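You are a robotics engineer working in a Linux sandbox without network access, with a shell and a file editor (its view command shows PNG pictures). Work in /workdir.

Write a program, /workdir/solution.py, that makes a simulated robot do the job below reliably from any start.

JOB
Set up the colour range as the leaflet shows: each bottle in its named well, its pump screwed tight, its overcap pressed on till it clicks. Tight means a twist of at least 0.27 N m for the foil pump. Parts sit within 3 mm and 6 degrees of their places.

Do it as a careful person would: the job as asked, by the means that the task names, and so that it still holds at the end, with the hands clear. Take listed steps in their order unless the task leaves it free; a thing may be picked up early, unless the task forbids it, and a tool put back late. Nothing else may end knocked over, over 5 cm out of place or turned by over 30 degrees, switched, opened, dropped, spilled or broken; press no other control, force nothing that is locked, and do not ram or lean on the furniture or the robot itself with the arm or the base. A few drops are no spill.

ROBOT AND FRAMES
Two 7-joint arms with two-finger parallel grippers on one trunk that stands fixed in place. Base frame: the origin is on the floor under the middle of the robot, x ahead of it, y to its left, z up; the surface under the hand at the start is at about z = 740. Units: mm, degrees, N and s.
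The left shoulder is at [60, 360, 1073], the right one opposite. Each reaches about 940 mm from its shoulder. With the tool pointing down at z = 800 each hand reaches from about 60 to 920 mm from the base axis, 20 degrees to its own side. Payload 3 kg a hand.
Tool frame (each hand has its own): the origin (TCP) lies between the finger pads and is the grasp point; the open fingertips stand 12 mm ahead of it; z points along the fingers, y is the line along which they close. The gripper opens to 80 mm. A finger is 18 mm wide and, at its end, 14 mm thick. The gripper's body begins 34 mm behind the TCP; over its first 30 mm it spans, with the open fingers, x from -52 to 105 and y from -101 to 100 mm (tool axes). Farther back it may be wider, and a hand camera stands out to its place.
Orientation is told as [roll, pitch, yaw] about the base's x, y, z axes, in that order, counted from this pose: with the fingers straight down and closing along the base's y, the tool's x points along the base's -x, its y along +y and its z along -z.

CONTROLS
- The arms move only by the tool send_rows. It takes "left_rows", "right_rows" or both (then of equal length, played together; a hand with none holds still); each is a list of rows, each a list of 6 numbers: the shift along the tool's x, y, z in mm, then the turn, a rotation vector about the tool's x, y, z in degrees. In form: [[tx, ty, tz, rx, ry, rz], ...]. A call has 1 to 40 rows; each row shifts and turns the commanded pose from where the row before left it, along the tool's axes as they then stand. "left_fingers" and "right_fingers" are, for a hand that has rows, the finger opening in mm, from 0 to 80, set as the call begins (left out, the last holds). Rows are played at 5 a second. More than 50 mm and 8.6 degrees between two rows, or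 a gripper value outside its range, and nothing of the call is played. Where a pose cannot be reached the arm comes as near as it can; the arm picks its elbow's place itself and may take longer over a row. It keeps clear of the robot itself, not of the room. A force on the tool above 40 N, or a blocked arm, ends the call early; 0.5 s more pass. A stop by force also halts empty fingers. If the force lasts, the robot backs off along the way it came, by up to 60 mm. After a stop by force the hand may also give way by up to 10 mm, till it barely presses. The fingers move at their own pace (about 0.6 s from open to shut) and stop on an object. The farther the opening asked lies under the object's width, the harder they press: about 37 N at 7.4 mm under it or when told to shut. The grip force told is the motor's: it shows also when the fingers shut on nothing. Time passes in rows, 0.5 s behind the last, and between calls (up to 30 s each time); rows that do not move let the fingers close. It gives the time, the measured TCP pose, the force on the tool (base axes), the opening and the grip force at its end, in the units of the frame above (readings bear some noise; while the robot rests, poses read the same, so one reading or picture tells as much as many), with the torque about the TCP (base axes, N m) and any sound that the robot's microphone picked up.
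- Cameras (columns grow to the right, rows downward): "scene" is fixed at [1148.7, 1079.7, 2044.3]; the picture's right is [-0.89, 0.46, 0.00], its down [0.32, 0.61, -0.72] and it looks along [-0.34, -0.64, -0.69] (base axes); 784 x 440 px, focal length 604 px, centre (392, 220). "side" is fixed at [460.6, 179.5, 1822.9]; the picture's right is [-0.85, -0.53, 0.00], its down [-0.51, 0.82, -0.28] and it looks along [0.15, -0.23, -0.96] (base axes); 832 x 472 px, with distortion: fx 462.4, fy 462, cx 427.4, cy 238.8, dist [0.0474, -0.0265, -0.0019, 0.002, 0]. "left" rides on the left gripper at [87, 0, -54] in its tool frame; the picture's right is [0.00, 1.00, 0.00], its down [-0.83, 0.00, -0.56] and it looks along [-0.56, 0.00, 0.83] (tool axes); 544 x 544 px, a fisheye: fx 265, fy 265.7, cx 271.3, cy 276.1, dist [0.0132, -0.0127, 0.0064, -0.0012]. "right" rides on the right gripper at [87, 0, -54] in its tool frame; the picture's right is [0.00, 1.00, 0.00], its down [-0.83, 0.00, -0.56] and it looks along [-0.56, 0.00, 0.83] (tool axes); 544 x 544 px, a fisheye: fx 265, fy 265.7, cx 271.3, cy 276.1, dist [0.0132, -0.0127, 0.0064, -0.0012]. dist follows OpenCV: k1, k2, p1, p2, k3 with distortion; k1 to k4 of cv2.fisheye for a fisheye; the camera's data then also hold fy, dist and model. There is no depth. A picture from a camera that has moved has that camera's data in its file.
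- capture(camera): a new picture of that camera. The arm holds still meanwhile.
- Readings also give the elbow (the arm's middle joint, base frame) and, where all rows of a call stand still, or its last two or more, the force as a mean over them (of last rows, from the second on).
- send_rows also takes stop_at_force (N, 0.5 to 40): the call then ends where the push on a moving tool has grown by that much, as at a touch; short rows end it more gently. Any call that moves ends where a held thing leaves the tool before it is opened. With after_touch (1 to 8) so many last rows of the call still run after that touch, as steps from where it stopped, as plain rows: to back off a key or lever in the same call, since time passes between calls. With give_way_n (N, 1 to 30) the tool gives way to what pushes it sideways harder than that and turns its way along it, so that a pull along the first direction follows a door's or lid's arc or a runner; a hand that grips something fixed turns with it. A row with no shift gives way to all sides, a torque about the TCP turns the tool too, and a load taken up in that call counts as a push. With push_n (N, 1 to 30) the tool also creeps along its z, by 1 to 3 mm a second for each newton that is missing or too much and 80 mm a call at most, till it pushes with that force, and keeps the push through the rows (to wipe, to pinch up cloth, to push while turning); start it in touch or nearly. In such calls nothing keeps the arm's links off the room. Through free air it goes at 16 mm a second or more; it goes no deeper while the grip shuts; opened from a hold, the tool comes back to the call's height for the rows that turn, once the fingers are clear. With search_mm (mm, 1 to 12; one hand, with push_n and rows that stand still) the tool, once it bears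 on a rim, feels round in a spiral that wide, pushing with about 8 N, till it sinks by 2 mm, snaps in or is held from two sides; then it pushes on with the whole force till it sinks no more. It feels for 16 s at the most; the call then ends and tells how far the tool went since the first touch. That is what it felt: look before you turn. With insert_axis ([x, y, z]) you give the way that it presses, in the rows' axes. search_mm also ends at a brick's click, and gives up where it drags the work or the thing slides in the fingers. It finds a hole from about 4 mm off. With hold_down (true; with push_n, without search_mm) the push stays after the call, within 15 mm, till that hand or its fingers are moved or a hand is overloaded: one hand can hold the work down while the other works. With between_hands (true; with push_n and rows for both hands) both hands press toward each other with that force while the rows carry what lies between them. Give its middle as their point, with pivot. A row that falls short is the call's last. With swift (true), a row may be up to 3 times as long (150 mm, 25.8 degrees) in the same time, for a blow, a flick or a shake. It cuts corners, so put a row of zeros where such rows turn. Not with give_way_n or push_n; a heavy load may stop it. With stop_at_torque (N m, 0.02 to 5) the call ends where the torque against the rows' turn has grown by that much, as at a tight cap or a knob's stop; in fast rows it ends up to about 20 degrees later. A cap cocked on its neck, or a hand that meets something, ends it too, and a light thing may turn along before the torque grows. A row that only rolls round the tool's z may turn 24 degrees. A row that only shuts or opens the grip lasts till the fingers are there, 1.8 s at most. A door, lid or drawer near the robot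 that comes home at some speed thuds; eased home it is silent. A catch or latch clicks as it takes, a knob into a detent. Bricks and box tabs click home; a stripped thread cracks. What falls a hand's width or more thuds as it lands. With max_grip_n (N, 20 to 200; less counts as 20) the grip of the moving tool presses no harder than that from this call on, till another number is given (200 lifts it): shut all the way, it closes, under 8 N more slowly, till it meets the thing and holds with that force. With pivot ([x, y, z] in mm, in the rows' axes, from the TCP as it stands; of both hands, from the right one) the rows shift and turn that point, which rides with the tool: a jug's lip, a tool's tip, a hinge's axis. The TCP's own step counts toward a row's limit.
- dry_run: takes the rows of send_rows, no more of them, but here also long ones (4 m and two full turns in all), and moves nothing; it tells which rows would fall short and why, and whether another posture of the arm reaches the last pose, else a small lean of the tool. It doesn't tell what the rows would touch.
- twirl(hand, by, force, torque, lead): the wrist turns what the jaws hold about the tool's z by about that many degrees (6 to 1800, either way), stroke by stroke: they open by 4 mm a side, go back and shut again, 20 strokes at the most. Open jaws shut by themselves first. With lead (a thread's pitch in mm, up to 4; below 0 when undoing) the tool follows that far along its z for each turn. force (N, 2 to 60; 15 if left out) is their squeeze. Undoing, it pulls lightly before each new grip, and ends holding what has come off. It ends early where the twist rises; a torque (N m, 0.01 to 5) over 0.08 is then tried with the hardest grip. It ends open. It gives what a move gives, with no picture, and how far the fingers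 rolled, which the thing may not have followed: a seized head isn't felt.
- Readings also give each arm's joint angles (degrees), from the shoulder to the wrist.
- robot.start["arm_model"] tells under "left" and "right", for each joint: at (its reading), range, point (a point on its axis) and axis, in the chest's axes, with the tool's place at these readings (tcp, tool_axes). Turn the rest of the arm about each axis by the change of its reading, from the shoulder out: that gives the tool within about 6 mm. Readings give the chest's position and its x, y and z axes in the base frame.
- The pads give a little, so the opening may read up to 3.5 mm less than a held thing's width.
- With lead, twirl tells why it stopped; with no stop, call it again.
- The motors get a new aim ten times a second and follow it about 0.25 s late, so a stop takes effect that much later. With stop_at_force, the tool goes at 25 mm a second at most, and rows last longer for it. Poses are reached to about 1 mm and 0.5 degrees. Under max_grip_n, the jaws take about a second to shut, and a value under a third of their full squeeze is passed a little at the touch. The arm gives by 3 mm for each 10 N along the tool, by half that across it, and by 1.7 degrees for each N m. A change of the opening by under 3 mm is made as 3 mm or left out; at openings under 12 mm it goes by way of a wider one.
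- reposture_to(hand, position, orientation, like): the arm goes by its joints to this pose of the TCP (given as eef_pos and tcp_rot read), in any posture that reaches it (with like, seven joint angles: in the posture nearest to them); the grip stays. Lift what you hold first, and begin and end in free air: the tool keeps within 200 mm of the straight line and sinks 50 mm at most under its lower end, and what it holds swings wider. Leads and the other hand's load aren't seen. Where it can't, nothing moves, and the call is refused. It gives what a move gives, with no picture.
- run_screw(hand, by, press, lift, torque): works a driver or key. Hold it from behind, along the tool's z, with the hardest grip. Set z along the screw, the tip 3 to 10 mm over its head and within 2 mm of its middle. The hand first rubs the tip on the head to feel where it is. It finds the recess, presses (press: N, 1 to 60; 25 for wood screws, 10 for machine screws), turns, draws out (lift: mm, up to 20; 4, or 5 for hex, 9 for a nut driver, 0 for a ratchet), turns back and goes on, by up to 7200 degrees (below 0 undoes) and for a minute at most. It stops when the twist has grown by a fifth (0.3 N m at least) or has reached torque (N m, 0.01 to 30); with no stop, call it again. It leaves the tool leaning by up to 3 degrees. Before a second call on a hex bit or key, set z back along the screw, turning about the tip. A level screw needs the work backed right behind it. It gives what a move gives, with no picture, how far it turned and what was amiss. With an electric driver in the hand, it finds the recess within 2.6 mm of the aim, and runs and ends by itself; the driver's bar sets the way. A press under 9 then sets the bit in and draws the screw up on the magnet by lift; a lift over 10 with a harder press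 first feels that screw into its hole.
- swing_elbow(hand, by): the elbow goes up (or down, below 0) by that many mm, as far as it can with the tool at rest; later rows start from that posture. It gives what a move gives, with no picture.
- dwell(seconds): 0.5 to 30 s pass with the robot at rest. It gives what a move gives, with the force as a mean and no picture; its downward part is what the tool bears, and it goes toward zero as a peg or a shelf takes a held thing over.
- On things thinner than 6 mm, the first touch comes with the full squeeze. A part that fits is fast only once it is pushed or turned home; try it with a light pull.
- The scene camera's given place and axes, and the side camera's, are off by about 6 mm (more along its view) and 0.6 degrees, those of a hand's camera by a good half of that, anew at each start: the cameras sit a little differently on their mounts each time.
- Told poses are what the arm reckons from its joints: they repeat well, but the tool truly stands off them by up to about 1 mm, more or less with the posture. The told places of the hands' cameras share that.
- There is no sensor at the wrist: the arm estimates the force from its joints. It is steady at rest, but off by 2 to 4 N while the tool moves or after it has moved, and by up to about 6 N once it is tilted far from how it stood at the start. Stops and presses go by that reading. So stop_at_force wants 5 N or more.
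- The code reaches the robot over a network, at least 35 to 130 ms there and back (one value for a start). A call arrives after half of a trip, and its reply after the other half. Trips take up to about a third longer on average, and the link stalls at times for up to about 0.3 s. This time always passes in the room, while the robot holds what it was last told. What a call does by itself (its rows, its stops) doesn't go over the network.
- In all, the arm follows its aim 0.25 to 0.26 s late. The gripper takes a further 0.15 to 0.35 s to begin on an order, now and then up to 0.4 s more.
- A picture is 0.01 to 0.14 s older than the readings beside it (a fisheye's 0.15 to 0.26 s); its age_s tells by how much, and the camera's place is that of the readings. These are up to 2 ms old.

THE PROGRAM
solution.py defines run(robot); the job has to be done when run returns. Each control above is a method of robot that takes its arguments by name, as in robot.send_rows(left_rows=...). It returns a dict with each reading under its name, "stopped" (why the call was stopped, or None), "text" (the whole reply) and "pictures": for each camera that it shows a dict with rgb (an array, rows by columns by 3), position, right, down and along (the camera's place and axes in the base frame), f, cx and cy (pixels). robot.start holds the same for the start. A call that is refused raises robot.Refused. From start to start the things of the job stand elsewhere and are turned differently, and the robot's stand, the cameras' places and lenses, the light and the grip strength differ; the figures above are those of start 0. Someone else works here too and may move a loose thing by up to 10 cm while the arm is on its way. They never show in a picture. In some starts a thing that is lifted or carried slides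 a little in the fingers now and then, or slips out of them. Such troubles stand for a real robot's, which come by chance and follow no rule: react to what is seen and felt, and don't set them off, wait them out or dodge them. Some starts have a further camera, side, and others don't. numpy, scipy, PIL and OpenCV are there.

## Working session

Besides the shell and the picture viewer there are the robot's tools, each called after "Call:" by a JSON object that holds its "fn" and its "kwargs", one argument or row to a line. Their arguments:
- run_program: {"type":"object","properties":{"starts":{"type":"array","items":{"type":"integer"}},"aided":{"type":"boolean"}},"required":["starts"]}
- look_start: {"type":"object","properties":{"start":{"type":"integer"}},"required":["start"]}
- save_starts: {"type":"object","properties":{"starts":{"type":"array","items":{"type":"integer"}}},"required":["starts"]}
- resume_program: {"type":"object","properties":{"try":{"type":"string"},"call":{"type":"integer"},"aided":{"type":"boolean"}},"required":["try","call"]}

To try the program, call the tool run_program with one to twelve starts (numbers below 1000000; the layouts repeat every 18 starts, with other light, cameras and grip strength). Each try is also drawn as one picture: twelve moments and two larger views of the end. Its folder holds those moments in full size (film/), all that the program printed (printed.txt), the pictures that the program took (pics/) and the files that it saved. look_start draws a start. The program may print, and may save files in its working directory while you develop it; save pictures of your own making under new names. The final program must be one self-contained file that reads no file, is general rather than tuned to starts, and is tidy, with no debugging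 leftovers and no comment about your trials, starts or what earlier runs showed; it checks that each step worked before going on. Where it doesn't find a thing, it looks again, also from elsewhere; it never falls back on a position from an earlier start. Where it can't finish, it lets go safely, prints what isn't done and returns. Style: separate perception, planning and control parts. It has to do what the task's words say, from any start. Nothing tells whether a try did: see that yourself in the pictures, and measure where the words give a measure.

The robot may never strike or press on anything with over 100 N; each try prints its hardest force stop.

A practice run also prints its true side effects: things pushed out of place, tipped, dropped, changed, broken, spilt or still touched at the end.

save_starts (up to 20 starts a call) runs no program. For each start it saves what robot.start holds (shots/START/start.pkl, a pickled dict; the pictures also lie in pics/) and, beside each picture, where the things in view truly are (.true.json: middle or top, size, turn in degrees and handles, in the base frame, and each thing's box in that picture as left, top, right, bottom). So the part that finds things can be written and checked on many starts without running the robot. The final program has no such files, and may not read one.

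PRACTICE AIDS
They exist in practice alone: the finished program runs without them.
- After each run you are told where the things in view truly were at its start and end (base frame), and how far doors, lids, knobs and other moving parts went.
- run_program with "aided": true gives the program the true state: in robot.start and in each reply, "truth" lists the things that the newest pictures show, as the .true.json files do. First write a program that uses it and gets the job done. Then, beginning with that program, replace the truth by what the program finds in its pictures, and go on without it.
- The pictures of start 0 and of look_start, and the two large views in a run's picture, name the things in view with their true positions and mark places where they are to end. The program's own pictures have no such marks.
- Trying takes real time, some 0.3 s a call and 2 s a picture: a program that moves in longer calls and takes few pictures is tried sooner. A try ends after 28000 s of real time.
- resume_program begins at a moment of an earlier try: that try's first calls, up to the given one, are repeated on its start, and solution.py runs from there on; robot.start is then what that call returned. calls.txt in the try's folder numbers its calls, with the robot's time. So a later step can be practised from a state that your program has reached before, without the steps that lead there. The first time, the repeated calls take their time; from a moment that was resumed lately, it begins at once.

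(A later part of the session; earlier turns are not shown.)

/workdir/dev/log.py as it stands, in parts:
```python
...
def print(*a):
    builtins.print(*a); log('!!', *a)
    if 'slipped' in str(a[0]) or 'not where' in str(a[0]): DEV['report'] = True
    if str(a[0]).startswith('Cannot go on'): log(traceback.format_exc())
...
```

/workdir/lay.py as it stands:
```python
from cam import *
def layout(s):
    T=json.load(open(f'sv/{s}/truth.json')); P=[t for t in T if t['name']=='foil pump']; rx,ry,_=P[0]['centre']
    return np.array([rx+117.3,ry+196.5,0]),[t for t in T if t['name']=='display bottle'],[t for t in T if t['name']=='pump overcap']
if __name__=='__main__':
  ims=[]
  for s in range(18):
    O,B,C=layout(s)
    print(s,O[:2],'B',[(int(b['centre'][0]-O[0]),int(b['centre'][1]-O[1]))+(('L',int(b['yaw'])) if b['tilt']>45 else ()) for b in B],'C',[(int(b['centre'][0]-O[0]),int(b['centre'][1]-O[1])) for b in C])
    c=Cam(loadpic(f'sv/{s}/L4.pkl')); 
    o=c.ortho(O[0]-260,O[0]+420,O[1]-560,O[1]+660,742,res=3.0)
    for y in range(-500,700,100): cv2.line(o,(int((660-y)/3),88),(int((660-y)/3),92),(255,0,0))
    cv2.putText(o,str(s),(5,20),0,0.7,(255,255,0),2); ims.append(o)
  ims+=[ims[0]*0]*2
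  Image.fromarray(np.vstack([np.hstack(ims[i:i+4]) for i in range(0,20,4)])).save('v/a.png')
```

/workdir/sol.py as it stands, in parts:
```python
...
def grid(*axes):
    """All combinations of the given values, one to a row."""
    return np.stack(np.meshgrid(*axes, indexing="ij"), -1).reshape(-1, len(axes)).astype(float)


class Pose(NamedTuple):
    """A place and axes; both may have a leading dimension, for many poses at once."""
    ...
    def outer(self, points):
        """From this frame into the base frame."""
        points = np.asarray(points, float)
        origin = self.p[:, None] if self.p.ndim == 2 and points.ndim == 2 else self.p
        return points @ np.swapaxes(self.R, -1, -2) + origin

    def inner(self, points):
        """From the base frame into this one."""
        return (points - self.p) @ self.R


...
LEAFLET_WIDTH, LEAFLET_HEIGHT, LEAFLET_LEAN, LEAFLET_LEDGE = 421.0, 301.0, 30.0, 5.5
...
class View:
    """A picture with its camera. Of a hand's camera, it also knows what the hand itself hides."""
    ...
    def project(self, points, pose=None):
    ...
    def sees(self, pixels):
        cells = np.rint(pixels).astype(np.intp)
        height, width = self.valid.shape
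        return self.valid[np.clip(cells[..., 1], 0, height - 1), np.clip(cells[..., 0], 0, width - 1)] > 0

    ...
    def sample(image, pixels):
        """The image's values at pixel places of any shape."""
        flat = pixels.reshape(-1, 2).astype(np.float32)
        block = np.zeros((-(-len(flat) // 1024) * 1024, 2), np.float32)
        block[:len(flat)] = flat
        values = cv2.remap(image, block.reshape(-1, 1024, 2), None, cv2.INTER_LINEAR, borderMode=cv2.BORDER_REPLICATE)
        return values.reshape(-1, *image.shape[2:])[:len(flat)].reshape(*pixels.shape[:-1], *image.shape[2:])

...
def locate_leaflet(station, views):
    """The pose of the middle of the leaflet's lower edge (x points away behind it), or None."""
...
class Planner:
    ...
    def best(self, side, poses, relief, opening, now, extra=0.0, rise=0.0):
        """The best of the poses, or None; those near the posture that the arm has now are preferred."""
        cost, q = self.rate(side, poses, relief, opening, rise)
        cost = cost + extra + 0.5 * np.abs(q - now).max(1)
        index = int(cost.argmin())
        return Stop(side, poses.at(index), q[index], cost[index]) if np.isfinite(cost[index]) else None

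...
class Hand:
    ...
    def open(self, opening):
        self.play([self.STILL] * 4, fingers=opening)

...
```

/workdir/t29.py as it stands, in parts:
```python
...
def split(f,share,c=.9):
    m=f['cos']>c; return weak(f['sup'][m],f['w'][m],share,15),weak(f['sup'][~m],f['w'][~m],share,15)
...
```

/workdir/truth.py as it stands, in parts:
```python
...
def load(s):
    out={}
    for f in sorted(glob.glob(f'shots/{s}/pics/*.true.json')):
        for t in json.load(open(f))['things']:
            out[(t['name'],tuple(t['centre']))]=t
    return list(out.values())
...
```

Call:
{"fn": "run_program", "kwargs": {
  "starts": [1020,1021,1022,1023,1024,1025,1026,1027,1028,1029,1030,1031]
}}

```text
start 1020: the program ran to its end; ended at 1419 s after 994 calls; force stops 1, the hardest at 40 N; side effects: none; picture: runs/046_start1020/film.png
truly, at the start (base frame, mm): display bottle middle [484.0, 229.0, 812.0], turned 62.0 degrees; display bottle middle [748.0, 363.0, 812.0], turned -67.0 degrees; display bottle middle [512.0, 78.0, 812.0], turned 73.0 degrees; display bottle middle [475.0, 395.0, 812.0], turned 149.0 degrees; display bottle middle [551.0, 409.0, 812.0], turned -137.0 degrees; foil pump middle [537.0, -226.0, 829.0], turned -90.0 degrees; pump overcap middle [451.0, 132.0, 761.0], turned -123.0 degrees; foil pump middle [537.0, -276.0, 829.0], turned -90.0 degrees; pump overcap middle [681.0, 313.0, 761.0], turned -109.0 degrees; foil pump middle [537.0, -326.0, 829.0], turned -90.0 degrees; pump overcap middle [686.0, 356.0, 761.0], turned 74.0 degrees; foil pump middle [537.0, -376.0, 829.0], turned -90.0 degrees; pump overcap middle [502.0, -81.0, 761.0], turned 65.0 degrees; foil pump middle [537.0, -426.0, 829.0], turned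 -90.0 degrees; pump overcap middle [526.0, 155.0, 761.0], turned -56.0 degrees; first foil pump head middle [537.0, -226.0, 901.0], slid to -0.0 (shut 0.0, open 5.0)
truly, at the end (base frame, mm): display bottle middle [656.0, 99.0, 820.0], turned -40.0 degrees; display bottle middle [656.0, 35.0, 820.0], turned 157.0 degrees; display bottle middle [656.0, -29.0, 820.0], turned -64.0 degrees; display bottle middle [656.0, -93.0, 820.0], turned -75.0 degrees; display bottle middle [656.0, -157.0, 820.0], turned 105.0 degrees; foil pump middle [656.0, 99.0, 831.0], turned -73.0 degrees; pump overcap middle [656.0, 99.0, 901.0], turned -60.0 degrees; foil pump middle [656.0, 35.0, 831.0], turned 44.0 degrees; pump overcap middle [656.0, -29.0, 901.0], turned -164.0 degrees; foil pump middle [656.0, -29.0, 831.0], turned -47.0 degrees; pump overcap middle [656.0, -93.0, 901.0], turned -180.0 degrees; foil pump middle [656.0, -157.0, 831.0], turned 27.0 degrees; pump overcap middle [656.0, -157.0, 901.0], turned -55.0 degrees; foil pump middle [656.0, -93.0, 831.0], turned -12.0 degrees; pump overcap middle [656.0, 35.0, 901.0], turned -61.0 degrees
truly, parts that move: first foil pump head slides from 0 (shut) to 5 (open) mm: -0 at the start, -0 to -0 on the way, -0 at the end; third foil pump head slides from 0 (shut) to 5 (open) mm: -0 at the start, -0 to -0 on the way, -0 at the end; fifth foil pump head slides from 0 (shut) to 5 (open) mm: -0 at the start, -0 to -0 on the way, -0 at the end; fourth foil pump head slides from 0 (shut) to 5 (open) mm: -0 at the start, -0 to -0 on the way, -0 at the end; second foil pump head slides from 0 (shut) to 5 (open) mm: -0 at the start, -0 to -0 on the way, -0 at the end
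The colour range is set up.

start 1021: the program ran to its end; ended at 1462 s after 1021 calls; force stops 0; side effects: none; picture: runs/046_start1021/film.png
truly, at the start (base frame, mm): display bottle middle [622.0, 242.0, 812.0], turned 73.0 degrees; display bottle middle [533.0, 258.0, 812.0], turned -62.0 degrees; display bottle middle [678.0, -43.0, 812.0], turned -100.0 degrees; display bottle middle [685.0, 200.0, 812.0], turned 104.0 degrees; display bottle middle [539.0, 199.0, 812.0], turned 97.0 degrees; foil pump middle [487.0, -326.0, 829.0], turned -90.0 degrees; pump overcap middle [474.0, 288.0, 761.0], turned 152.0 degrees; foil pump middle [487.0, -376.0, 829.0], turned -90.0 degrees; pump overcap middle [689.0, 151.0, 761.0], turned -5.0 degrees; foil pump middle [487.0, -426.0, 829.0], turned -90.0 degrees; pump overcap middle [420.0, 48.0, 761.0], turned 0.0 degrees; foil pump middle [487.0, -476.0, 829.0], turned -90.0 degrees; pump overcap middle [582.0, 101.0, 761.0], turned 177.0 degrees; foil pump middle [487.0, -526.0, 829.0], turned -90.0 degrees; pump overcap middle [483.0, 0.0, 761.0], turned 127.0 degrees; first foil pump head middle [487.0, -326.0, 901.0], slid to -0.0 (shut 0.0, open 5.0)
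truly, at the end (base frame, mm): display bottle middle [607.0, -1.0, 820.0], turned -54.0 degrees; display bottle middle [607.0, -65.0, 820.0], turned 166.0 degrees; display bottle middle [606.0, -129.0, 820.0], turned 131.0 degrees; display bottle middle [606.0, -193.0, 820.0], turned -37.0 degrees; display bottle middle [606.0, -258.0, 820.0], turned -29.0 degrees; foil pump middle [607.0, -1.0, 831.0], turned 66.0 degrees; pump overcap middle [607.0, -1.0, 901.0], turned 105.0 degrees; foil pump middle [606.0, -258.0, 831.0], turned -51.0 degrees; pump overcap middle [607.0, -65.0, 901.0], turned -60.0 degrees; foil pump middle [607.0, -65.0, 831.0], turned 67.0 degrees; pump overcap middle [606.0, -129.0, 901.0], turned -60.0 degrees; foil pump middle [606.0, -129.0, 831.0], turned -4.0 degrees; pump overcap middle [606.0, -258.0, 901.0], turned 180.0 degrees; foil pump middle [606.0, -193.0, 831.0], turned -7.0 degrees; pump overcap middle [606.0, -193.0, 901.0], turned -105.0 degrees; pump hanger middle [487.0, -426.0, 808.0], turned -90.0 degrees
truly, parts that move: first foil pump head slides from 0 (shut) to 5 (open) mm: -0 at the start, -0 to -0 on the way, -0 at the end; third foil pump head slides from 0 (shut) to 5 (open) mm: -0 at the start, -0 to -0 on the way, -0 at the end; second foil pump head slides from 0 (shut) to 5 (open) mm: -0 at the start, -0 to -0 on the way, -0 at the end; fourth foil pump head slides from 0 (shut) to 5 (open) mm: -0 at the start, -0 to -0 on the way, -0 at the end; fifth foil pump head slides from 0 (shut) to 5 (open) mm: -0 at the start, -0 to -0 on the way, -0 at the end
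The colour range is set up.

start 1022: the program ran to its end; ended at 1477 s after 1037 calls; force stops 0; side effects: none; picture: runs/046_start1022/film.png
truly, at the start (base frame, mm): display bottle middle [516.0, 98.0, 812.0], turned 141.0 degrees; display bottle middle [475.0, 393.0, 812.0], turned 168.0 degrees; display bottle middle [430.0, -9.0, 812.0], turned 15.0 degrees; display bottle middle [572.0, 216.0, 812.0], turned 14.0 degrees; display bottle middle [776.0, 260.0, 759.0], turned 98.0 degrees; foil pump middle [487.0, -226.0, 829.0], turned -90.0 degrees; pump overcap middle [425.0, 406.0, 761.0], turned 139.0 degrees; foil pump middle [487.0, -276.0, 829.0], turned -90.0 degrees; pump overcap middle [412.0, 309.0, 761.0], turned 177.0 degrees; foil pump middle [487.0, -326.0, 829.0], turned -90.0 degrees; pump overcap middle [434.0, 86.0, 761.0], turned 1.0 degrees; foil pump middle [487.0, -376.0, 829.0], turned -90.0 degrees; pump overcap middle [684.0, 319.0, 761.0], turned 81.0 degrees; foil pump middle [487.0, -426.0, 829.0], turned -90.0 degrees; pump overcap middle [671.0, 32.0, 761.0], turned -57.0 degrees; first foil pump head middle [487.0, -226.0, 901.0], slid to -0.0 (shut 0.0, open 5.0)
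truly, at the end (base frame, mm): display bottle middle [607.0, 97.0, 820.0], turned 49.0 degrees; display bottle middle [606.0, 34.0, 820.0], turned 14.0 degrees; display bottle middle [606.0, -30.0, 820.0], turned -115.0 degrees; display bottle middle [606.0, -95.0, 820.0], turned -101.0 degrees; display bottle middle [606.0, -158.0, 820.0], turned -134.0 degrees; foil pump middle [607.0, 97.0, 831.0], turned 28.0 degrees; pump overcap middle [606.0, -158.0, 901.0], turned 170.0 degrees; foil pump middle [606.0, 34.0, 831.0], turned 40.0 degrees; pump overcap middle [606.0, -95.0, 901.0], turned -165.0 degrees; foil pump middle [606.0, -30.0, 831.0], turned 19.0 degrees; pump overcap middle [606.0, 34.0, 901.0], turned -60.0 degrees; foil pump middle [606.0, -158.0, 831.0], turned 14.0 degrees; pump overcap middle [607.0, 97.0, 901.0], turned 35.0 degrees; foil pump middle [606.0, -95.0, 831.0], turned -53.0 degrees; pump overcap middle [606.0, -30.0, 901.0], turned -173.0 degrees; pump hanger middle [487.0, -326.0, 808.0], turned -90.0 degrees
truly, parts that move: first foil pump head slides from 0 (shut) to 5 (open) mm: -0 at the start, -0 to -0 on the way, -0 at the end; third foil pump head slides from 0 (shut) to 5 (open) mm: -0 at the start, -0 to -0 on the way, -0 at the end; fifth foil pump head slides from 0 (shut) to 5 (open) mm: -0 at the start, -0 to -0 on the way, -0 at the end; second foil pump head slides from 0 (shut) to 5 (open) mm: -0 at the start, -0 to -0 on the way, -0 at the end; fourth foil pump head slides from 0 (shut) to 5 (open) mm: -0 at the start, -0 to -0 on the way, -0 at the end
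The colour range is set up.

start 1023: the program ran to its end; ended at 1820 s after 1361 calls; force stops 0; side effects: none; picture: runs/046_start1023/film.png
truly, at the start (base frame, mm): display bottle middle [577.0, 183.0, 812.0], turned -116.0 degrees; display bottle middle [806.0, 297.0, 812.0], turned 8.0 degrees; display bottle middle [618.0, 29.0, 812.0], turned -73.0 degrees; display bottle middle [633.0, 364.0, 812.0], turned 170.0 degrees; display bottle middle [530.0, 73.0, 812.0], turned 51.0 degrees; foil pump middle [587.0, -226.0, 829.0], turned -90.0 degrees; pump overcap middle [501.0, 166.0, 761.0], turned -49.0 degrees; foil pump middle [587.0, -276.0, 829.0], turned -90.0 degrees; pump overcap middle [573.0, 366.0, 761.0], turned 108.0 degrees; foil pump middle [587.0, -326.0, 829.0], turned -90.0 degrees; pump overcap middle [503.0, 264.0, 761.0], turned -89.0 degrees; foil pump middle [587.0, -376.0, 829.0], turned -90.0 degrees; pump overcap middle [516.0, -135.0, 761.0], turned -88.0 degrees; foil pump middle [587.0, -426.0, 829.0], turned -90.0 degrees; pump overcap middle [509.0, 372.0, 761.0], turned -178.0 degrees; first foil pump head middle [587.0, -226.0, 901.0], slid to -0.0 (shut 0.0, open 5.0)
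truly, at the end (base frame, mm): display bottle middle [707.0, 99.0, 820.0], turned 164.0 degrees; display bottle middle [707.0, 35.0, 820.0], turned -147.0 degrees; display bottle middle [706.0, -29.0, 820.0], turned -177.0 degrees; display bottle middle [706.0, -94.0, 820.0], turned 66.0 degrees; display bottle middle [706.0, -157.0, 820.0], turned -87.0 degrees; foil pump middle [707.0, 99.0, 831.0], turned 15.0 degrees; pump overcap middle [706.0, -29.0, 901.0], turned -61.0 degrees; foil pump middle [707.0, 35.0, 831.0], turned 40.0 degrees; pump overcap middle [707.0, 99.0, 901.0], turned 76.0 degrees; foil pump middle [706.0, -29.0, 831.0], turned 4.0 degrees; pump overcap middle [706.0, -157.0, 901.0], turned -75.0 degrees; foil pump middle [706.0, -157.0, 831.0], turned -75.0 degrees; pump overcap middle [707.0, 35.0, 901.0], turned -62.0 degrees; foil pump middle [706.0, -94.0, 831.0], turned 46.0 degrees; pump overcap middle [706.0, -94.0, 901.0], turned 178.0 degrees
truly, parts that move: first foil pump head slides from 0 (shut) to 5 (open) mm: -0 at the start, -0 to -0 on the way, -0 at the end; third foil pump head slides from 0 (shut) to 5 (open) mm: -0 at the start, -0 to -0 on the way, -0 at the end; fifth foil pump head slides from 0 (shut) to 5 (open) mm: -0 at the start, -0 to -0 on the way, -0 at the end; second foil pump head slides from 0 (shut) to 5 (open) mm: -0 at the start, -0 to -0 on the way, -0 at the end; fourth foil pump head slides from 0 (shut) to 5 (open) mm: -0 at the start, -0 to -0 on the way, -0 at the end
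the black bottle slipped out of the left hand; trying anew
the black bottle slipped out of the left hand; trying anew
the blue bottle slipped out of the right hand; trying anew
the overcap slipped out of the left hand; trying anew
The colour range is set up.

start 1024: the program ran to its end; ended at 1553 s after 1117 calls; force stops 1, the hardest at 41 N; side effects: none; picture: runs/046_start1024/film.png
truly, at the start (base frame, mm): display bottle middle [545.0, -53.0, 812.0], turned 30.0 degrees; display bottle middle [487.0, 245.0, 812.0], turned -21.0 degrees; display bottle middle [516.0, 25.0, 812.0], turned 141.0 degrees; display bottle middle [621.0, 366.0, 812.0], turned 69.0 degrees; display bottle middle [824.0, 352.0, 758.0], turned -90.0 degrees; foil pump middle [537.0, -226.0, 829.0], turned -90.0 degrees; pump overcap middle [681.0, 163.0, 761.0], turned 27.0 degrees; foil pump middle [537.0, -276.0, 829.0], turned -90.0 degrees; pump overcap middle [850.0, 233.0, 752.0], turned 13.0 degrees; foil pump middle [537.0, -326.0, 829.0], turned -90.0 degrees; pump overcap middle [708.0, 357.0, 761.0], turned -14.0 degrees; foil pump middle [537.0, -376.0, 829.0], turned -90.0 degrees; pump overcap middle [521.0, 80.0, 761.0], turned 177.0 degrees; foil pump middle [537.0, -426.0, 829.0], turned -90.0 degrees; pump overcap middle [459.0, 401.0, 761.0], turned -19.0 degrees; first foil pump head middle [537.0, -226.0, 901.0], slid to -0.0 (shut 0.0, open 5.0)
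truly, at the end (base frame, mm): display bottle middle [656.0, 99.0, 820.0], turned -54.0 degrees; display bottle middle [656.0, 35.0, 820.0], turned -127.0 degrees; display bottle middle [656.0, -28.0, 820.0], turned 51.0 degrees; display bottle middle [657.0, -93.0, 820.0], turned -119.0 degrees; display bottle middle [656.0, -157.0, 820.0], turned 77.0 degrees; foil pump middle [656.0, 99.0, 831.0], turned 36.0 degrees; pump overcap middle [656.0, -157.0, 901.0], turned -45.0 degrees; foil pump middle [656.0, 35.0, 831.0], turned 50.0 degrees; pump overcap middle [656.0, 35.0, 901.0], turned 117.0 degrees; foil pump middle [656.0, -28.0, 831.0], turned 40.0 degrees; pump overcap middle [656.0, 99.0, 901.0], turned 75.0 degrees; foil pump middle [656.0, -157.0, 831.0], turned 39.0 degrees; pump overcap middle [656.0, -28.0, 901.0], turned -61.0 degrees; foil pump middle [657.0, -93.0, 831.0], turned 23.0 degrees; pump overcap middle [657.0, -93.0, 901.0], turned -45.0 degrees
truly, parts that move: first foil pump head slides from 0 (shut) to 5 (open) mm: -0 at the start, -0 to -0 on the way, -0 at the end; third foil pump head slides from 0 (shut) to 5 (open) mm: -0 at the start, -0 to -0 on the way, -0 at the end; fifth foil pump head slides from 0 (shut) to 5 (open) mm: -0 at the start, -0 to -0 on the way, -0 at the end; second foil pump head slides from 0 (shut) to 5 (open) mm: -0 at the start, -0 to -0 on the way, -0 at the end; fourth foil pump head slides from 0 (shut) to 5 (open) mm: -0 at the start, -0 to -0 on the way, -0 at the end
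The colour range is set up.

start 1025: the program ran to its end; ended at 1515 s after 1108 calls; force stops 0; side effects: none; picture: runs/046_start1025/film.png
truly, at the start (base frame, mm): display bottle middle [465.0, 83.0, 812.0], turned -112.0 degrees; display bottle middle [655.0, 185.0, 812.0], turned -18.0 degrees; display bottle middle [587.0, 202.0, 812.0], turned 146.0 degrees; display bottle middle [633.0, -3.0, 812.0], turned -142.0 degrees; display bottle middle [531.0, 128.0, 812.0], turned 92.0 degrees; foil pump middle [437.0, -326.0, 829.0], turned -90.0 degrees; pump overcap middle [613.0, 283.0, 761.0], turned 152.0 degrees; foil pump middle [437.0, -376.0, 829.0], turned -90.0 degrees; pump overcap middle [434.0, -78.0, 761.0], turned -164.0 degrees; foil pump middle [437.0, -426.0, 829.0], turned -90.0 degrees; pump overcap middle [604.0, 109.0, 761.0], turned -105.0 degrees; foil pump middle [437.0, -476.0, 829.0], turned -90.0 degrees; pump overcap middle [363.0, 218.0, 761.0], turned 161.0 degrees; foil pump middle [437.0, -526.0, 829.0], turned -90.0 degrees; pump overcap middle [452.0, -154.0, 761.0], turned -112.0 degrees; first foil pump head middle [437.0, -326.0, 901.0], slid to -0.0 (shut 0.0, open 5.0)
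truly, at the end (base frame, mm): display bottle middle [557.0, -2.0, 820.0], turned 130.0 degrees; display bottle middle [557.0, -66.0, 820.0], turned -174.0 degrees; display bottle middle [557.0, -130.0, 820.0], turned 18.0 degrees; display bottle middle [556.0, -194.0, 820.0], turned 88.0 degrees; display bottle middle [556.0, -257.0, 820.0], turned -112.0 degrees; foil pump middle [557.0, -2.0, 831.0], turned 109.0 degrees; pump overcap middle [557.0, -2.0, 901.0], turned 90.0 degrees; foil pump middle [556.0, -257.0, 831.0], turned -24.0 degrees; pump overcap middle [556.0, -194.0, 901.0], turned -165.0 degrees; foil pump middle [557.0, -66.0, 831.0], turned 54.0 degrees; pump overcap middle [557.0, -130.0, 901.0], turned 161.0 degrees; foil pump middle [557.0, -130.0, 831.0], turned -13.0 degrees; pump overcap middle [557.0, -66.0, 901.0], turned -59.0 degrees; foil pump middle [556.0, -194.0, 831.0], turned -24.0 degrees; pump overcap middle [556.0, -257.0, 901.0], turned -106.0 degrees; second foil pump head middle [556.0, -257.0, 903.0], slid to -0.0 (shut 0.0, open 5.0)
truly, parts that move: first foil pump head slides from 0 (shut) to 5 (open) mm: -0 at the start, -0 to -0 on the way, -0 at the end; third foil pump head slides from 0 (shut) to 5 (open) mm: -0 at the start, -0 to -0 on the way, -0 at the end; fourth foil pump head slides from 0 (shut) to 5 (open) mm: -0 at the start, -0 to -0 on the way, -0 at the end; fifth foil pump head slides from 0 (shut) to 5 (open) mm: -0 at the start, -0 to -0 on the way, -0 at the end; second foil pump head slides from 0 (shut) to 5 (open) mm: -0 at the start, -0 to -0 on the way, -0 at the end
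the overcap is not where it was; trying anew
The colour range is set up.

start 1026: the program ran to its end; ended at 1541 s after 1052 calls; force stops 0; side effects: none; picture: runs/046_start1026/film.png
truly, at the start (base frame, mm): display bottle middle [633.0, -92.0, 812.0], turned -48.0 degrees; display bottle middle [827.0, 231.0, 812.0], turned 168.0 degrees; display bottle middle [614.0, 64.0, 812.0], turned 41.0 degrees; display bottle middle [628.0, 195.0, 812.0], turned -173.0 degrees; display bottle middle [726.0, 289.0, 812.0], turned -144.0 degrees; foil pump middle [637.0, -226.0, 829.0], turned -90.0 degrees; pump overcap middle [547.0, 181.0, 761.0], turned 178.0 degrees; foil pump middle [637.0, -276.0, 829.0], turned -90.0 degrees; pump overcap middle [671.0, 78.0, 761.0], turned -53.0 degrees; foil pump middle [637.0, -326.0, 829.0], turned -90.0 degrees; pump overcap middle [742.0, 345.0, 761.0], turned -96.0 degrees; foil pump middle [637.0, -376.0, 829.0], turned -90.0 degrees; pump overcap middle [616.0, -27.0, 761.0], turned -142.0 degrees; foil pump middle [637.0, -426.0, 829.0], turned -90.0 degrees; pump overcap middle [788.0, 163.0, 761.0], turned -150.0 degrees; first foil pump head middle [637.0, -226.0, 901.0], slid to -0.0 (shut 0.0, open 5.0)
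truly, at the end (base frame, mm): display bottle middle [755.0, 98.0, 820.0], turned -117.0 degrees; display bottle middle [756.0, 35.0, 820.0], turned 32.0 degrees; display bottle middle [757.0, -29.0, 820.0], turned -62.0 degrees; display bottle middle [756.0, -94.0, 820.0], turned 47.0 degrees; display bottle middle [757.0, -157.0, 820.0], turned 120.0 degrees; foil pump middle [755.0, 98.0, 831.0], turned 36.0 degrees; pump overcap middle [757.0, -29.0, 901.0], turned 179.0 degrees; foil pump middle [756.0, 35.0, 831.0], turned 40.0 degrees; pump overcap middle [757.0, -157.0, 901.0], turned -33.0 degrees; foil pump middle [757.0, -29.0, 831.0], turned -19.0 degrees; pump overcap middle [756.0, 35.0, 901.0], turned 90.0 degrees; foil pump middle [757.0, -157.0, 831.0], turned 2.0 degrees; pump overcap middle [756.0, -94.0, 901.0], turned -165.0 degrees; foil pump middle [756.0, -94.0, 831.0], turned 61.0 degrees; pump overcap middle [755.0, 98.0, 901.0], turned 120.0 degrees
truly, parts that move: first foil pump head slides from 0 (shut) to 5 (open) mm: -0 at the start, -0 to -0 on the way, -0 at the end; third foil pump head slides from 0 (shut) to 5 (open) mm: -0 at the start, -0 to -0 on the way, -0 at the end; fifth foil pump head slides from 0 (shut) to 5 (open) mm: -0 at the start, -0 to -0 on the way, -0 at the end; second foil pump head slides from 0 (shut) to 5 (open) mm: -0 at the start, -0 to -0 on the way, -0 at the end; fourth foil pump head slides from 0 (shut) to 5 (open) mm: -0 at the start, -0 to -0 on the way, -0 at the end
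The colour range is set up.

start 1027: the program ran to its end; ended at 1728 s after 1213 calls; force stops 0; side effects: none; picture: runs/046_start1027/film.png
truly, at the start (base frame, mm): display bottle middle [585.0, -57.0, 812.0], turned -92.0 degrees; display bottle middle [857.0, 203.0, 812.0], turned 53.0 degrees; display bottle middle [751.0, 91.0, 812.0], turned 45.0 degrees; display bottle middle [837.0, -73.0, 812.0], turned -94.0 degrees; display bottle middle [679.0, 384.0, 758.0], turned -179.0 degrees; foil pump middle [637.0, -326.0, 829.0], turned -90.0 degrees; pump overcap middle [643.0, 38.0, 761.0], turned -65.0 degrees; foil pump middle [637.0, -376.0, 829.0], turned -90.0 degrees; pump overcap middle [748.0, 207.0, 761.0], turned 130.0 degrees; foil pump middle [637.0, -426.0, 829.0], turned -90.0 degrees; pump overcap middle [565.0, 160.0, 761.0], turned -80.0 degrees; foil pump middle [637.0, -476.0, 829.0], turned -90.0 degrees; pump overcap middle [603.0, 343.0, 752.0], turned 111.0 degrees; foil pump middle [637.0, -526.0, 829.0], turned -90.0 degrees; pump overcap middle [825.0, 107.0, 761.0], turned -151.0 degrees; first foil pump head middle [637.0, -326.0, 901.0], slid to -0.0 (shut 0.0, open 5.0)
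truly, at the end (base frame, mm): display bottle middle [757.0, -2.0, 820.0], turned -153.0 degrees; display bottle middle [757.0, -65.0, 820.0], turned -77.0 degrees; display bottle middle [756.0, -130.0, 820.0], turned -100.0 degrees; display bottle middle [757.0, -193.0, 820.0], turned 154.0 degrees; display bottle middle [757.0, -257.0, 820.0], turned 80.0 degrees; foil pump middle [757.0, -2.0, 831.0], turned 85.0 degrees; pump overcap middle [757.0, -65.0, 901.0], turned -120.0 degrees; foil pump middle [757.0, -257.0, 831.0], turned -117.0 degrees; pump overcap middle [757.0, -2.0, 901.0], turned 95.0 degrees; foil pump middle [757.0, -65.0, 831.0], turned 76.0 degrees; pump overcap middle [756.0, -130.0, 901.0], turned -179.0 degrees; foil pump middle [756.0, -130.0, 831.0], turned 21.0 degrees; pump overcap middle [757.0, -257.0, 901.0], turned -150.0 degrees; foil pump middle [757.0, -193.0, 831.0], turned -29.0 degrees; pump overcap middle [757.0, -193.0, 901.0], turned -95.0 degrees
truly, parts that move: first foil pump head slides from 0 (shut) to 5 (open) mm: -0 at the start, -0 to -0 on the way, -0 at the end; third foil pump head slides from 0 (shut) to 5 (open) mm: -0 at the start, -0 to -0 on the way, -0 at the end; fourth foil pump head slides from 0 (shut) to 5 (open) mm: -0 at the start, -0 to -0 on the way, -0 at the end; fifth foil pump head slides from 0 (shut) to 5 (open) mm: -0 at the start, -0 to -0 on the way, -0 at the end; second foil pump head slides from 0 (shut) to 5 (open) mm: -0 at the start, -0 to -0 on the way, -0 at the end
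the overcap slipped out of the right hand; trying anew
The colour range is set up.

start 1028: the program ran to its end; ended at 1461 s after 1040 calls; force stops 0; side effects: none; picture: runs/046_start1028/film.png
truly, at the start (base frame, mm): display bottle middle [811.0, 209.0, 812.0], turned 36.0 degrees; display bottle middle [828.0, 396.0, 812.0], turned 152.0 degrees; display bottle middle [560.0, 67.0, 812.0], turned -59.0 degrees; display bottle middle [713.0, 300.0, 812.0], turned 48.0 degrees; display bottle middle [560.0, 400.0, 812.0], turned 62.0 degrees; foil pump middle [637.0, -226.0, 829.0], turned -90.0 degrees; pump overcap middle [635.0, 134.0, 761.0], turned -73.0 degrees; foil pump middle [637.0, -276.0, 829.0], turned -90.0 degrees; pump overcap middle [784.0, 269.0, 761.0], turned 94.0 degrees; foil pump middle [637.0, -326.0, 829.0], turned -90.0 degrees; pump overcap middle [825.0, 125.0, 761.0], turned 131.0 degrees; foil pump middle [637.0, -376.0, 829.0], turned -90.0 degrees; pump overcap middle [620.0, 235.0, 761.0], turned -5.0 degrees; foil pump middle [637.0, -426.0, 829.0], turned -90.0 degrees; pump overcap middle [547.0, 244.0, 761.0], turned 179.0 degrees; first foil pump head middle [637.0, -226.0, 901.0], slid to -0.0 (shut 0.0, open 5.0)
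truly, at the end (base frame, mm): display bottle middle [756.0, 99.0, 820.0], turned -75.0 degrees; display bottle middle [756.0, 35.0, 820.0], turned -24.0 degrees; display bottle middle [756.0, -29.0, 820.0], turned 158.0 degrees; display bottle middle [756.0, -94.0, 820.0], turned -55.0 degrees; display bottle middle [756.0, -157.0, 820.0], turned -51.0 degrees; foil pump middle [756.0, 99.0, 831.0], turned 32.0 degrees; pump overcap middle [756.0, -94.0, 901.0], turned -165.0 degrees; foil pump middle [756.0, 35.0, 831.0], turned -10.0 degrees; pump overcap middle [756.0, -157.0, 901.0], turned -120.0 degrees; foil pump middle [756.0, -29.0, 831.0], turned -8.0 degrees; pump overcap middle [756.0, 99.0, 901.0], turned 44.0 degrees; foil pump middle [756.0, -157.0, 831.0], turned 37.0 degrees; pump overcap middle [756.0, -29.0, 901.0], turned -120.0 degrees; foil pump middle [756.0, -94.0, 831.0], turned 75.0 degrees; pump overcap middle [756.0, 35.0, 901.0], turned -165.0 degrees
truly, parts that move: first foil pump head slides from 0 (shut) to 5 (open) mm: -0 at the start, -0 to -0 on the way, -0 at the end; third foil pump head slides from 0 (shut) to 5 (open) mm: -0 at the start, -0 to -0 on the way, -0 at the end; fifth foil pump head slides from 0 (shut) to 5 (open) mm: -0 at the start, -0 to -0 on the way, -0 at the end; second foil pump head slides from 0 (shut) to 5 (open) mm: -0 at the start, -0 to -0 on the way, -0 at the end; fourth foil pump head slides from 0 (shut) to 5 (open) mm: -0 at the start, -0 to -0 on the way, -0 at the end
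The colour range is set up.

start 1029: the program ran to its end; ended at 1426 s after 994 calls; force stops 0; side effects: none; picture: runs/046_start1029/film.png
truly, at the start (base frame, mm): display bottle middle [515.0, -237.0, 812.0], turned -166.0 degrees; display bottle middle [403.0, 243.0, 812.0], turned -48.0 degrees; display bottle middle [399.0, 117.0, 812.0], turned -131.0 degrees; display bottle middle [448.0, 41.0, 812.0], turned 9.0 degrees; display bottle middle [644.0, 299.0, 812.0], turned -171.0 degrees; foil pump middle [487.0, -326.0, 829.0], turned -90.0 degrees; pump overcap middle [599.0, 67.0, 761.0], turned -171.0 degrees; foil pump middle [487.0, -376.0, 829.0], turned -90.0 degrees; pump overcap middle [471.0, -81.0, 761.0], turned -130.0 degrees; foil pump middle [487.0, -426.0, 829.0], turned -90.0 degrees; pump overcap middle [518.0, -133.0, 761.0], turned 33.0 degrees; foil pump middle [487.0, -476.0, 829.0], turned -90.0 degrees; pump overcap middle [500.0, 111.0, 761.0], turned 137.0 degrees; foil pump middle [487.0, -526.0, 829.0], turned -90.0 degrees; pump overcap middle [425.0, -83.0, 761.0], turned -109.0 degrees; first foil pump head middle [487.0, -326.0, 901.0], slid to -0.0 (shut 0.0, open 5.0)
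truly, at the end (base frame, mm): display bottle middle [607.0, 0.0, 820.0], turned 84.0 degrees; display bottle middle [607.0, -65.0, 820.0], turned 178.0 degrees; display bottle middle [607.0, -129.0, 820.0], turned 62.0 degrees; display bottle middle [607.0, -193.0, 820.0], turned -170.0 degrees; display bottle middle [607.0, -257.0, 820.0], turned -30.0 degrees; foil pump middle [607.0, 0.0, 831.0], turned -6.0 degrees; pump overcap middle [607.0, -257.0, 901.0], turned -163.0 degrees; foil pump middle [607.0, -257.0, 831.0], turned -102.0 degrees; pump overcap middle [607.0, -193.0, 901.0], turned 180.0 degrees; foil pump middle [607.0, -65.0, 831.0], turned -107.0 degrees; pump overcap middle [607.0, -65.0, 901.0], turned 75.0 degrees; foil pump middle [607.0, -129.0, 831.0], turned -66.0 degrees; pump overcap middle [607.0, 0.0, 901.0], turned 120.0 degrees; foil pump middle [607.0, -193.0, 831.0], turned -8.0 degrees; pump overcap middle [607.0, -129.0, 901.0], turned -60.0 degrees; pump hanger middle [487.0, -426.0, 808.0], turned -90.0 degrees
truly, parts that move: first foil pump head slides from 0 (shut) to 5 (open) mm: -0 at the start, -0 to -0 on the way, -0 at the end; third foil pump head slides from 0 (shut) to 5 (open) mm: -0 at the start, -0 to -0 on the way, -0 at the end; fourth foil pump head slides from 0 (shut) to 5 (open) mm: -0 at the start, -0 to -0 on the way, -0 at the end; fifth foil pump head slides from 0 (shut) to 5 (open) mm: -0 at the start, -0 to -0 on the way, -0 at the end; second foil pump head slides from 0 (shut) to 5 (open) mm: -0 at the start, -0 to -0 on the way, -0 at the end
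The colour range is set up.

start 1030: the program ran to its end; ended at 1581 s after 1095 calls; force stops 0; side effects: none; picture: runs/046_start1030/film.png
truly, at the start (base frame, mm): display bottle middle [525.0, 3.0, 812.0], turned 80.0 degrees; display bottle middle [564.0, 473.0, 758.0], turned 0.0 degrees; display bottle middle [492.0, 92.0, 812.0], turned -17.0 degrees; display bottle middle [566.0, 118.0, 812.0], turned -147.0 degrees; display bottle middle [457.0, 194.0, 812.0], turned 55.0 degrees; foil pump middle [537.0, -226.0, 829.0], turned -90.0 degrees; pump overcap middle [473.0, 283.0, 761.0], turned 167.0 degrees; foil pump middle [537.0, -276.0, 829.0], turned -90.0 degrees; pump overcap middle [654.0, 361.0, 761.0], turned -86.0 degrees; foil pump middle [537.0, -326.0, 829.0], turned -90.0 degrees; pump overcap middle [562.0, 54.0, 761.0], turned 102.0 degrees; foil pump middle [537.0, -376.0, 829.0], turned -90.0 degrees; pump overcap middle [606.0, 189.0, 761.0], turned 160.0 degrees; foil pump middle [537.0, -426.0, 829.0], turned -90.0 degrees; pump overcap middle [565.0, 369.0, 761.0], turned 8.0 degrees; first foil pump head middle [537.0, -226.0, 901.0], slid to -0.0 (shut 0.0, open 5.0)
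truly, at the end (base frame, mm): display bottle middle [656.0, 98.0, 820.0], turned -14.0 degrees; display bottle middle [657.0, 34.0, 820.0], turned -108.0 degrees; display bottle middle [657.0, -29.0, 820.0], turned -147.0 degrees; display bottle middle [657.0, -93.0, 820.0], turned 62.0 degrees; display bottle middle [655.0, -157.0, 820.0], turned -74.0 degrees; foil pump middle [656.0, 98.0, 831.0], turned -80.0 degrees; pump overcap middle [656.0, 98.0, 901.0], turned 90.0 degrees; foil pump middle [657.0, 34.0, 831.0], turned 129.0 degrees; pump overcap middle [657.0, 34.0, 901.0], turned 105.0 degrees; foil pump middle [657.0, -29.0, 831.0], turned -31.0 degrees; pump overcap middle [655.0, -157.0, 901.0], turned -55.0 degrees; foil pump middle [655.0, -157.0, 831.0], turned -108.0 degrees; pump overcap middle [657.0, -93.0, 901.0], turned -60.0 degrees; foil pump middle [657.0, -93.0, 831.0], turned 30.0 degrees; pump overcap middle [657.0, -29.0, 901.0], turned -60.0 degrees
truly, parts that move: first foil pump head slides from 0 (shut) to 5 (open) mm: -0 at the start, -0 to -0 on the way, -0 at the end; third foil pump head slides from 0 (shut) to 5 (open) mm: -0 at the start, -0 to -0 on the way, -0 at the end; fifth foil pump head slides from 0 (shut) to 5 (open) mm: -0 at the start, -0 to -0 on the way, -0 at the end; second foil pump head slides from 0 (shut) to 5 (open) mm: -0 at the start, -0 to -0 on the way, -0 at the end; fourth foil pump head slides from 0 (shut) to 5 (open) mm: -0 at the start, -0 to -0 on the way, -0 at the end
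The colour range is set up.

start 1031: the program ran to its end; ended at 1587 s after 1059 calls; force stops 0; side effects: none; picture: runs/046_start1031/film.png
truly, at the start (base frame, mm): display bottle middle [539.0, -77.0, 812.0], turned -141.0 degrees; display bottle middle [712.0, 226.0, 812.0], turned 142.0 degrees; display bottle middle [593.0, 27.0, 812.0], turned -15.0 degrees; display bottle middle [875.0, 299.0, 758.0], turned 86.0 degrees; display bottle middle [710.0, 316.0, 812.0], turned 37.0 degrees; foil pump middle [587.0, -226.0, 829.0], turned -90.0 degrees; pump overcap middle [591.0, 365.0, 761.0], turned -131.0 degrees; foil pump middle [587.0, -276.0, 829.0], turned -90.0 degrees; pump overcap middle [506.0, 244.0, 761.0], turned 18.0 degrees; foil pump middle [587.0, -326.0, 829.0], turned -90.0 degrees; pump overcap middle [642.0, 246.0, 761.0], turned 82.0 degrees; foil pump middle [587.0, -376.0, 829.0], turned -90.0 degrees; pump overcap middle [508.0, 145.0, 761.0], turned 124.0 degrees; foil pump middle [587.0, -426.0, 829.0], turned -90.0 degrees; pump overcap middle [691.0, 402.0, 761.0], turned -140.0 degrees; first foil pump head middle [587.0, -226.0, 901.0], slid to -0.0 (shut 0.0, open 5.0)
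truly, at the end (base frame, mm): display bottle middle [707.0, 98.0, 820.0], turned 153.0 degrees; display bottle middle [707.0, 34.0, 820.0], turned 34.0 degrees; display bottle middle [707.0, -29.0, 820.0], turned -59.0 degrees; display bottle middle [707.0, -94.0, 820.0], turned 112.0 degrees; display bottle middle [707.0, -157.0, 820.0], turned -68.0 degrees; foil pump middle [707.0, 98.0, 831.0], turned 83.0 degrees; pump overcap middle [707.0, -94.0, 901.0], turned -164.0 degrees; foil pump middle [707.0, 34.0, 831.0], turned 78.0 degrees; pump overcap middle [707.0, 34.0, 901.0], turned -59.0 degrees; foil pump middle [707.0, -29.0, 831.0], turned 146.0 degrees; pump overcap middle [707.0, -157.0, 901.0], turned -180.0 degrees; foil pump middle [707.0, -157.0, 831.0], turned -19.0 degrees; pump overcap middle [707.0, 98.0, 901.0], turned 120.0 degrees; foil pump middle [707.0, -94.0, 831.0], turned 90.0 degrees; pump overcap middle [707.0, -29.0, 901.0], turned -168.0 degrees
truly, parts that move: first foil pump head slides from 0 (shut) to 5 (open) mm: -0 at the start, -0 to -0 on the way, -0 at the end; third foil pump head slides from 0 (shut) to 5 (open) mm: -0 at the start, -0 to -0 on the way, -0 at the end; fifth foil pump head slides from 0 (shut) to 5 (open) mm: -0 at the start, -0 to -0 on the way, -0 at the end; second foil pump head slides from 0 (shut) to 5 (open) mm: -0 at the start, -0 to -0 on the way, -0 at the end; fourth foil pump head slides from 0 (shut) to 5 (open) mm: -0 at the start, -0 to -0 on the way, -0 at the end
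The colour range is set up.
```

View /workdir/runs/046_start1023/film.png

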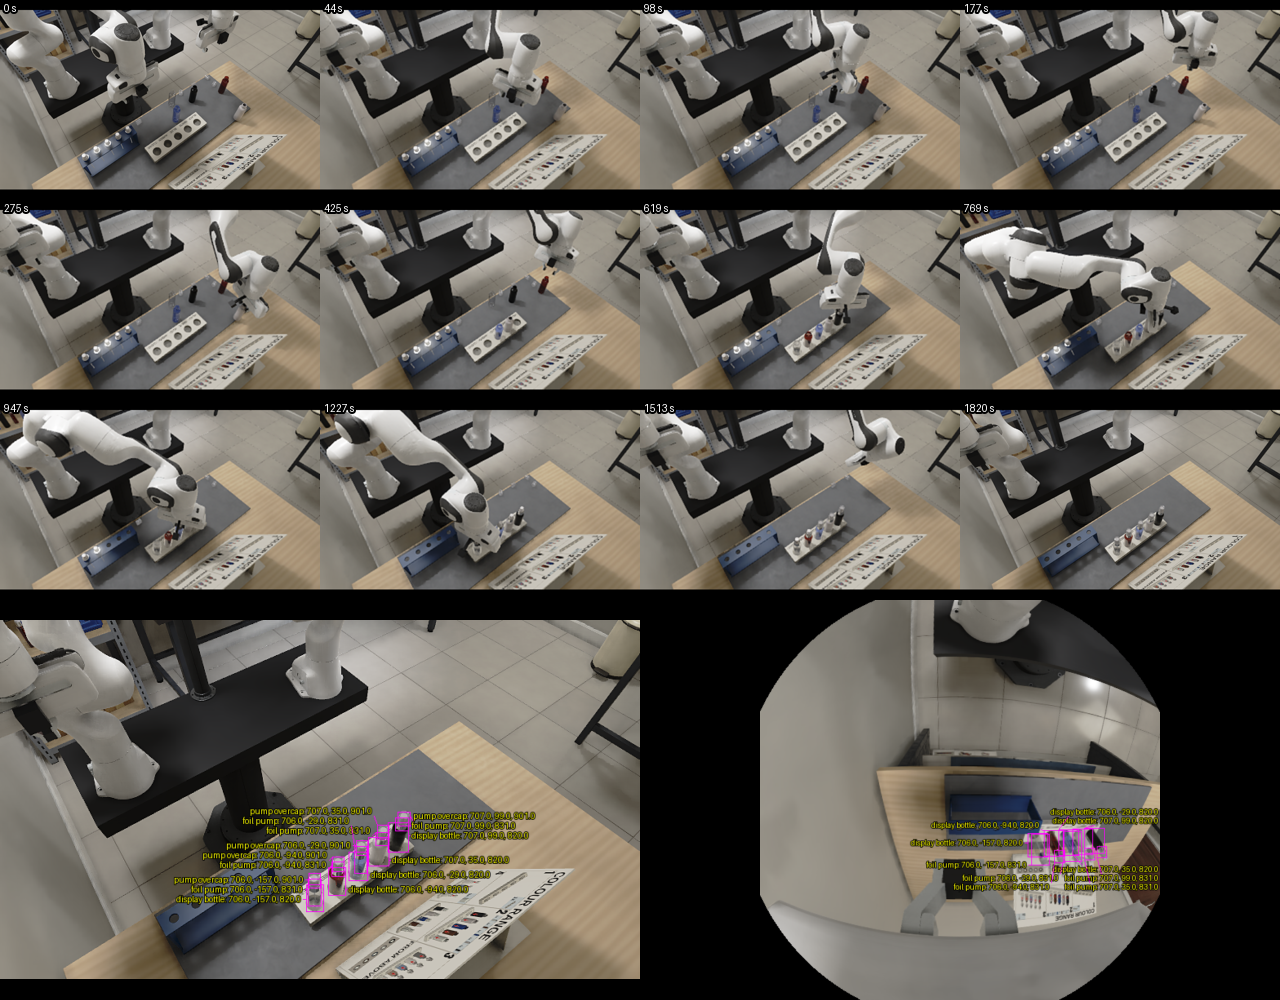

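```bash
cd /workdir && grep -ohE "heard: [a-z ,]+" runs/04[45]*/log.txt | sort | uniq -c; ls v | grep -i leaf; cat leaf.py | head -30; ls runs/046_start1023 runs/046_start1023/film; ls runs/046_start1023/pics | head -30 | tr '\n' ' '; ls dev
```

```text
     32 heard: snap
      5 heard: thud
      2 heard: thud, thud
from data import *
from lay import layout
from cam import loadpic
out={}
for s in range(18):
    O,_,_=layout(s); st=Pose(np.array([O[0],O[1],775.]),np.eye(3))
    V=[View(loadpic(f)) for f in sorted(glob.glob(f'sv/{s}/[LR]*.pkl'))][:7]
    l=locate_leaflet(st,V); out[s]=l and tuple(l); print(s,O[:2],l and (st.inner(l.p)[:2],round(float(bearing(l.R[:,0])))),flush=True)
pickle.dump(out,open('leaflets.pkl','wb'))
runs/046_start1023:
calls.txt
film
film.png
pics
printed.txt
solution.py

runs/046_start1023/film:
00_0s.png
01_44s.png
02_98s.png
03_177s.png
04_275s.png
05_425s.png
06_619s.png
07_769s.png
08_947s.png
09_1227s.png
10_1513s.png
11_1820s.png
000_left.json 000_left.png 000_right.json 000_right.png 000_scene.json 000_scene.png 000_side.json 000_side.png 007_right.json 007_right.png 011_right.json 011_right.png 016_right.json 016_right.png 021_right.json 021_right.png 026_right.json 026_right.png 030_right.json 030_right.png 035_right.json 035_right.png 043_left.json 043_left.png 048_left.json 048_left.png 052_left.json 052_left.png 057_left.json 057_left.png corner.py
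drop.py
flip.py
ins.py
knock.py
log.py
out.py
prof.py
stat.py
survey.py
tq.py
tr.py
x1.py
```

```bash
cd /workdir && cat dev/tq.py | head -40; cat > t58.py <<'E'
import json,glob,pickle,sys
from sol import *
from PIL import Image
L=pickle.load(open('leaflets.pkl','rb')); tiles=[]
for d in sorted(glob.glob(f'runs/{sys.argv[1]}_*')):
    s=int(d.split('start')[1]); l=Pose(*L[s%18]); rise=np.array([.5,0,.866])
    g=grid(np.linspace(LEAFLET_HEIGHT,0,330),np.linspace(210,-210,460)); P=l.outer(g[:,:1]*rise+g[:,1:]*[0,1,0]); best=None
    for f in sorted(glob.glob(d+'/pics/*_left.json'))[1:9]:
        p=json.load(open(f)); p['rgb']=np.array(Image.open(f[:-4]+'png').convert('RGB')); v=View(p); px=v.project(P)
        a=cv2.contourArea(cv2.convexHull(px[v.sees(px)&(px[:,1]<330)].astype(np.float32))) if (v.sees(px)&(px[:,1]<330)).sum()>9 else 0
        a*=(v.sees(px)&(px[:,1]<330)).mean()**4
        if best is None or a>best[0]: best=(a,v.sample(v.rgb,px).reshape(330,460,3))
    tiles.append(best[1])
Image.fromarray(np.vstack([np.hstack(tiles[i:i+4]) for i in range(0,12,4)])).save('v/leaflets.png')
E
python t58.py 046
```

```text
def _run(robot):
    link = Link(robot); hand = Hand(link, 'left')
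    class J: pass
    J.arms = J; J.hands = {'left': hand}; DEV['job'] = J; DEV['stack'].append('screw')
    def tr():
        p, b = near_truth(hand.pose.p - 55 * UP, PUMP), near_truth(hand.pose.p - 75 * UP, BOTTLE)
        return f"d{hand.pose.p[2]-p['centre'][2]:.1f} rel{(b['yaw']-p['yaw'])%360:.0f} tilt{b['tilt']} F{hand.push:.0f} q7 {np.degrees(hand.joints[6]):.0f}"
    def note(*a):
        with open('notes.txt', 'a') as f: f.write(' '.join(str(x) for x in (*a, tr())) + '\n')
    hand.rest(); idle = hand.push; spot = hand.pose.p.copy(); R0 = hand.pose.R
    def ease():
        hand.shift(hand.pose.p - hand.aim.p, 6.0); hand.pressing = False
    def trial(tag, thr, push, angle=30):
        if push: hand.bear_down(spot, idle + push, 870)
        a = hand.pose.R; s = hand.roll(angle, 5, stop_at_torque=thr)
        note(tag, push, thr, 'FIRED' if s else '-', round(float(angle_between(a[:, 0], hand.pose.R[:, 0]))))
    def regrip(z):
        ease(); hand.open(41); note('opened')
        hand.roll(-(90 - np.degrees(hand.joints[6])), 20); hand.move(Pose(np.r_[spot[:2], z + 2], R0)); hand.sink(np.r_[spot[:2], z]); hand.shut(20., 200.); note('gripped')
    regrip(889.5)
    for thr in (0.04, 0.08, 0.12, 0.16, 0.2, 0.24, 0.28): trial('running', thr, 32)
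    hand.bear_down(spot, idle + 32, 870); hand.roll(np.degrees(hand.joints[6]) + 180, 15, 3.0); note('stroke')
    regrip(887.5)
    for _ in range(2): hand.bear_down(spot, idle + 32, 870); hand.roll(140, 15, 3.0); note('stroke')
    regrip(885.0)
    for thr in (0.3, 0.35, 0.4, 0.45, 0.5, 0.55, 0.3): trial('spin', thr, 32)
    regrip(885.0)
    for push, thr in ((16, 0.15), (16, 0.2), (16, 0.25), (16, 0.3), (24, 0.25), (24, 0.3), (24, 0.35), (24, 0.4)): trial('spin', thr, push)
    ease(); hand.open(41); note('opened'); hand.move(hand.aim.raised(60)); note('left')
    for thr in (0.04, 0.08, 0.12, 0.16, 0.2):
        hand.roll(-40, 20); trial('air', thr, 0)
    hand.move(Pose(np.array([520., 100, 1000]), frame(-UP, heading(180.))), 25)
    for by in (0, 100, -60, -60, 200):
        if by: link.call('swing_elbow', hand='left', by=by)
        note('elbow', by, link.readings['left_elbow'], link.readings['left_joint angles'], link.readings['time'], link.readings['text'][-150:].replace('\n', '/'))
    note('right', link.readings['right_elbow'], link.readings['right_joint angles'])Traceback (most recent call last):
  File "/workdir/t58.py", line 6, in <module>
    s=int(d.split('start')[1]); l=Pose(*L[s%18]); rise=np.array([.5,0,.866])
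                                  ~~~~^^^^^^^^^^
TypeError: sol.Pose() argument after * must be an iterable, not NoneType
```

View /workdir/v/leaflets.png

```text
The path /workdir/v/leaflets.png does not exist. Please provide a valid path.
```

```bash
cd /workdir && cat > t58.py <<'E'
import json,glob,pickle,sys
from sol import *
from lay import layout
from PIL import Image
tiles=[]
def load(f):
    p=json.load(open(f)); p['rgb']=np.array(Image.open(f[:-4]+'png').convert('RGB')); return View(p)
for d in sorted(glob.glob(f'runs/{sys.argv[1]}_*')):
    s=int(d.split('start')[1]); O=layout(s%18)[0]; st=Pose(np.array([O[0],O[1],775.]),np.eye(3))
    R=[load(f) for f in sorted(glob.glob(d+'/pics/*_right.json'))[1:6]]; Lf=[load(f) for f in sorted(glob.glob(d+'/pics/*_left.json'))[1:12]]
    l=locate_leaflet(st,R[::2]+Lf[:5:2]+Lf[5::5]); print(s,l and st.inner(l.p).round()); l=l or Pose(st.outer([150,0,-30.]),np.eye(3)); rise=np.array([.5,0,.866])
    g=grid(np.linspace(LEAFLET_HEIGHT,0,330),np.linspace(210,-210,460)); P=l.outer(g[:,:1]*rise+g[:,1:]*[0,1,0]); best=None
    for v in R+Lf[:7]:
        px=v.project(P); ok=v.sees(px)&(px[:,1]<380)
        a=cv2.contourArea(cv2.convexHull(px[ok].astype(np.float32)))*ok.mean()**4 if ok.sum()>9 else 0
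        if best is None or a>best[0]: best=(a,v.sample(v.rgb,px).reshape(330,460,3))
    tiles.append(best[1])
Image.fromarray(np.vstack([np.hstack(tiles[i:i+4]) for i in range(0,12,4)])).save('v/leaflets.png')
E
python t58.py 046
```

```text
1020 None
1021 [162. -54. -30.]
1022 None
1023 None
1024 None
1025 [ 149. -103.  -30.]
1026 None
1027 [155.  14. -30.]
1028 None
1029 None
1030 None
1031 [170.  23. -30.]
```

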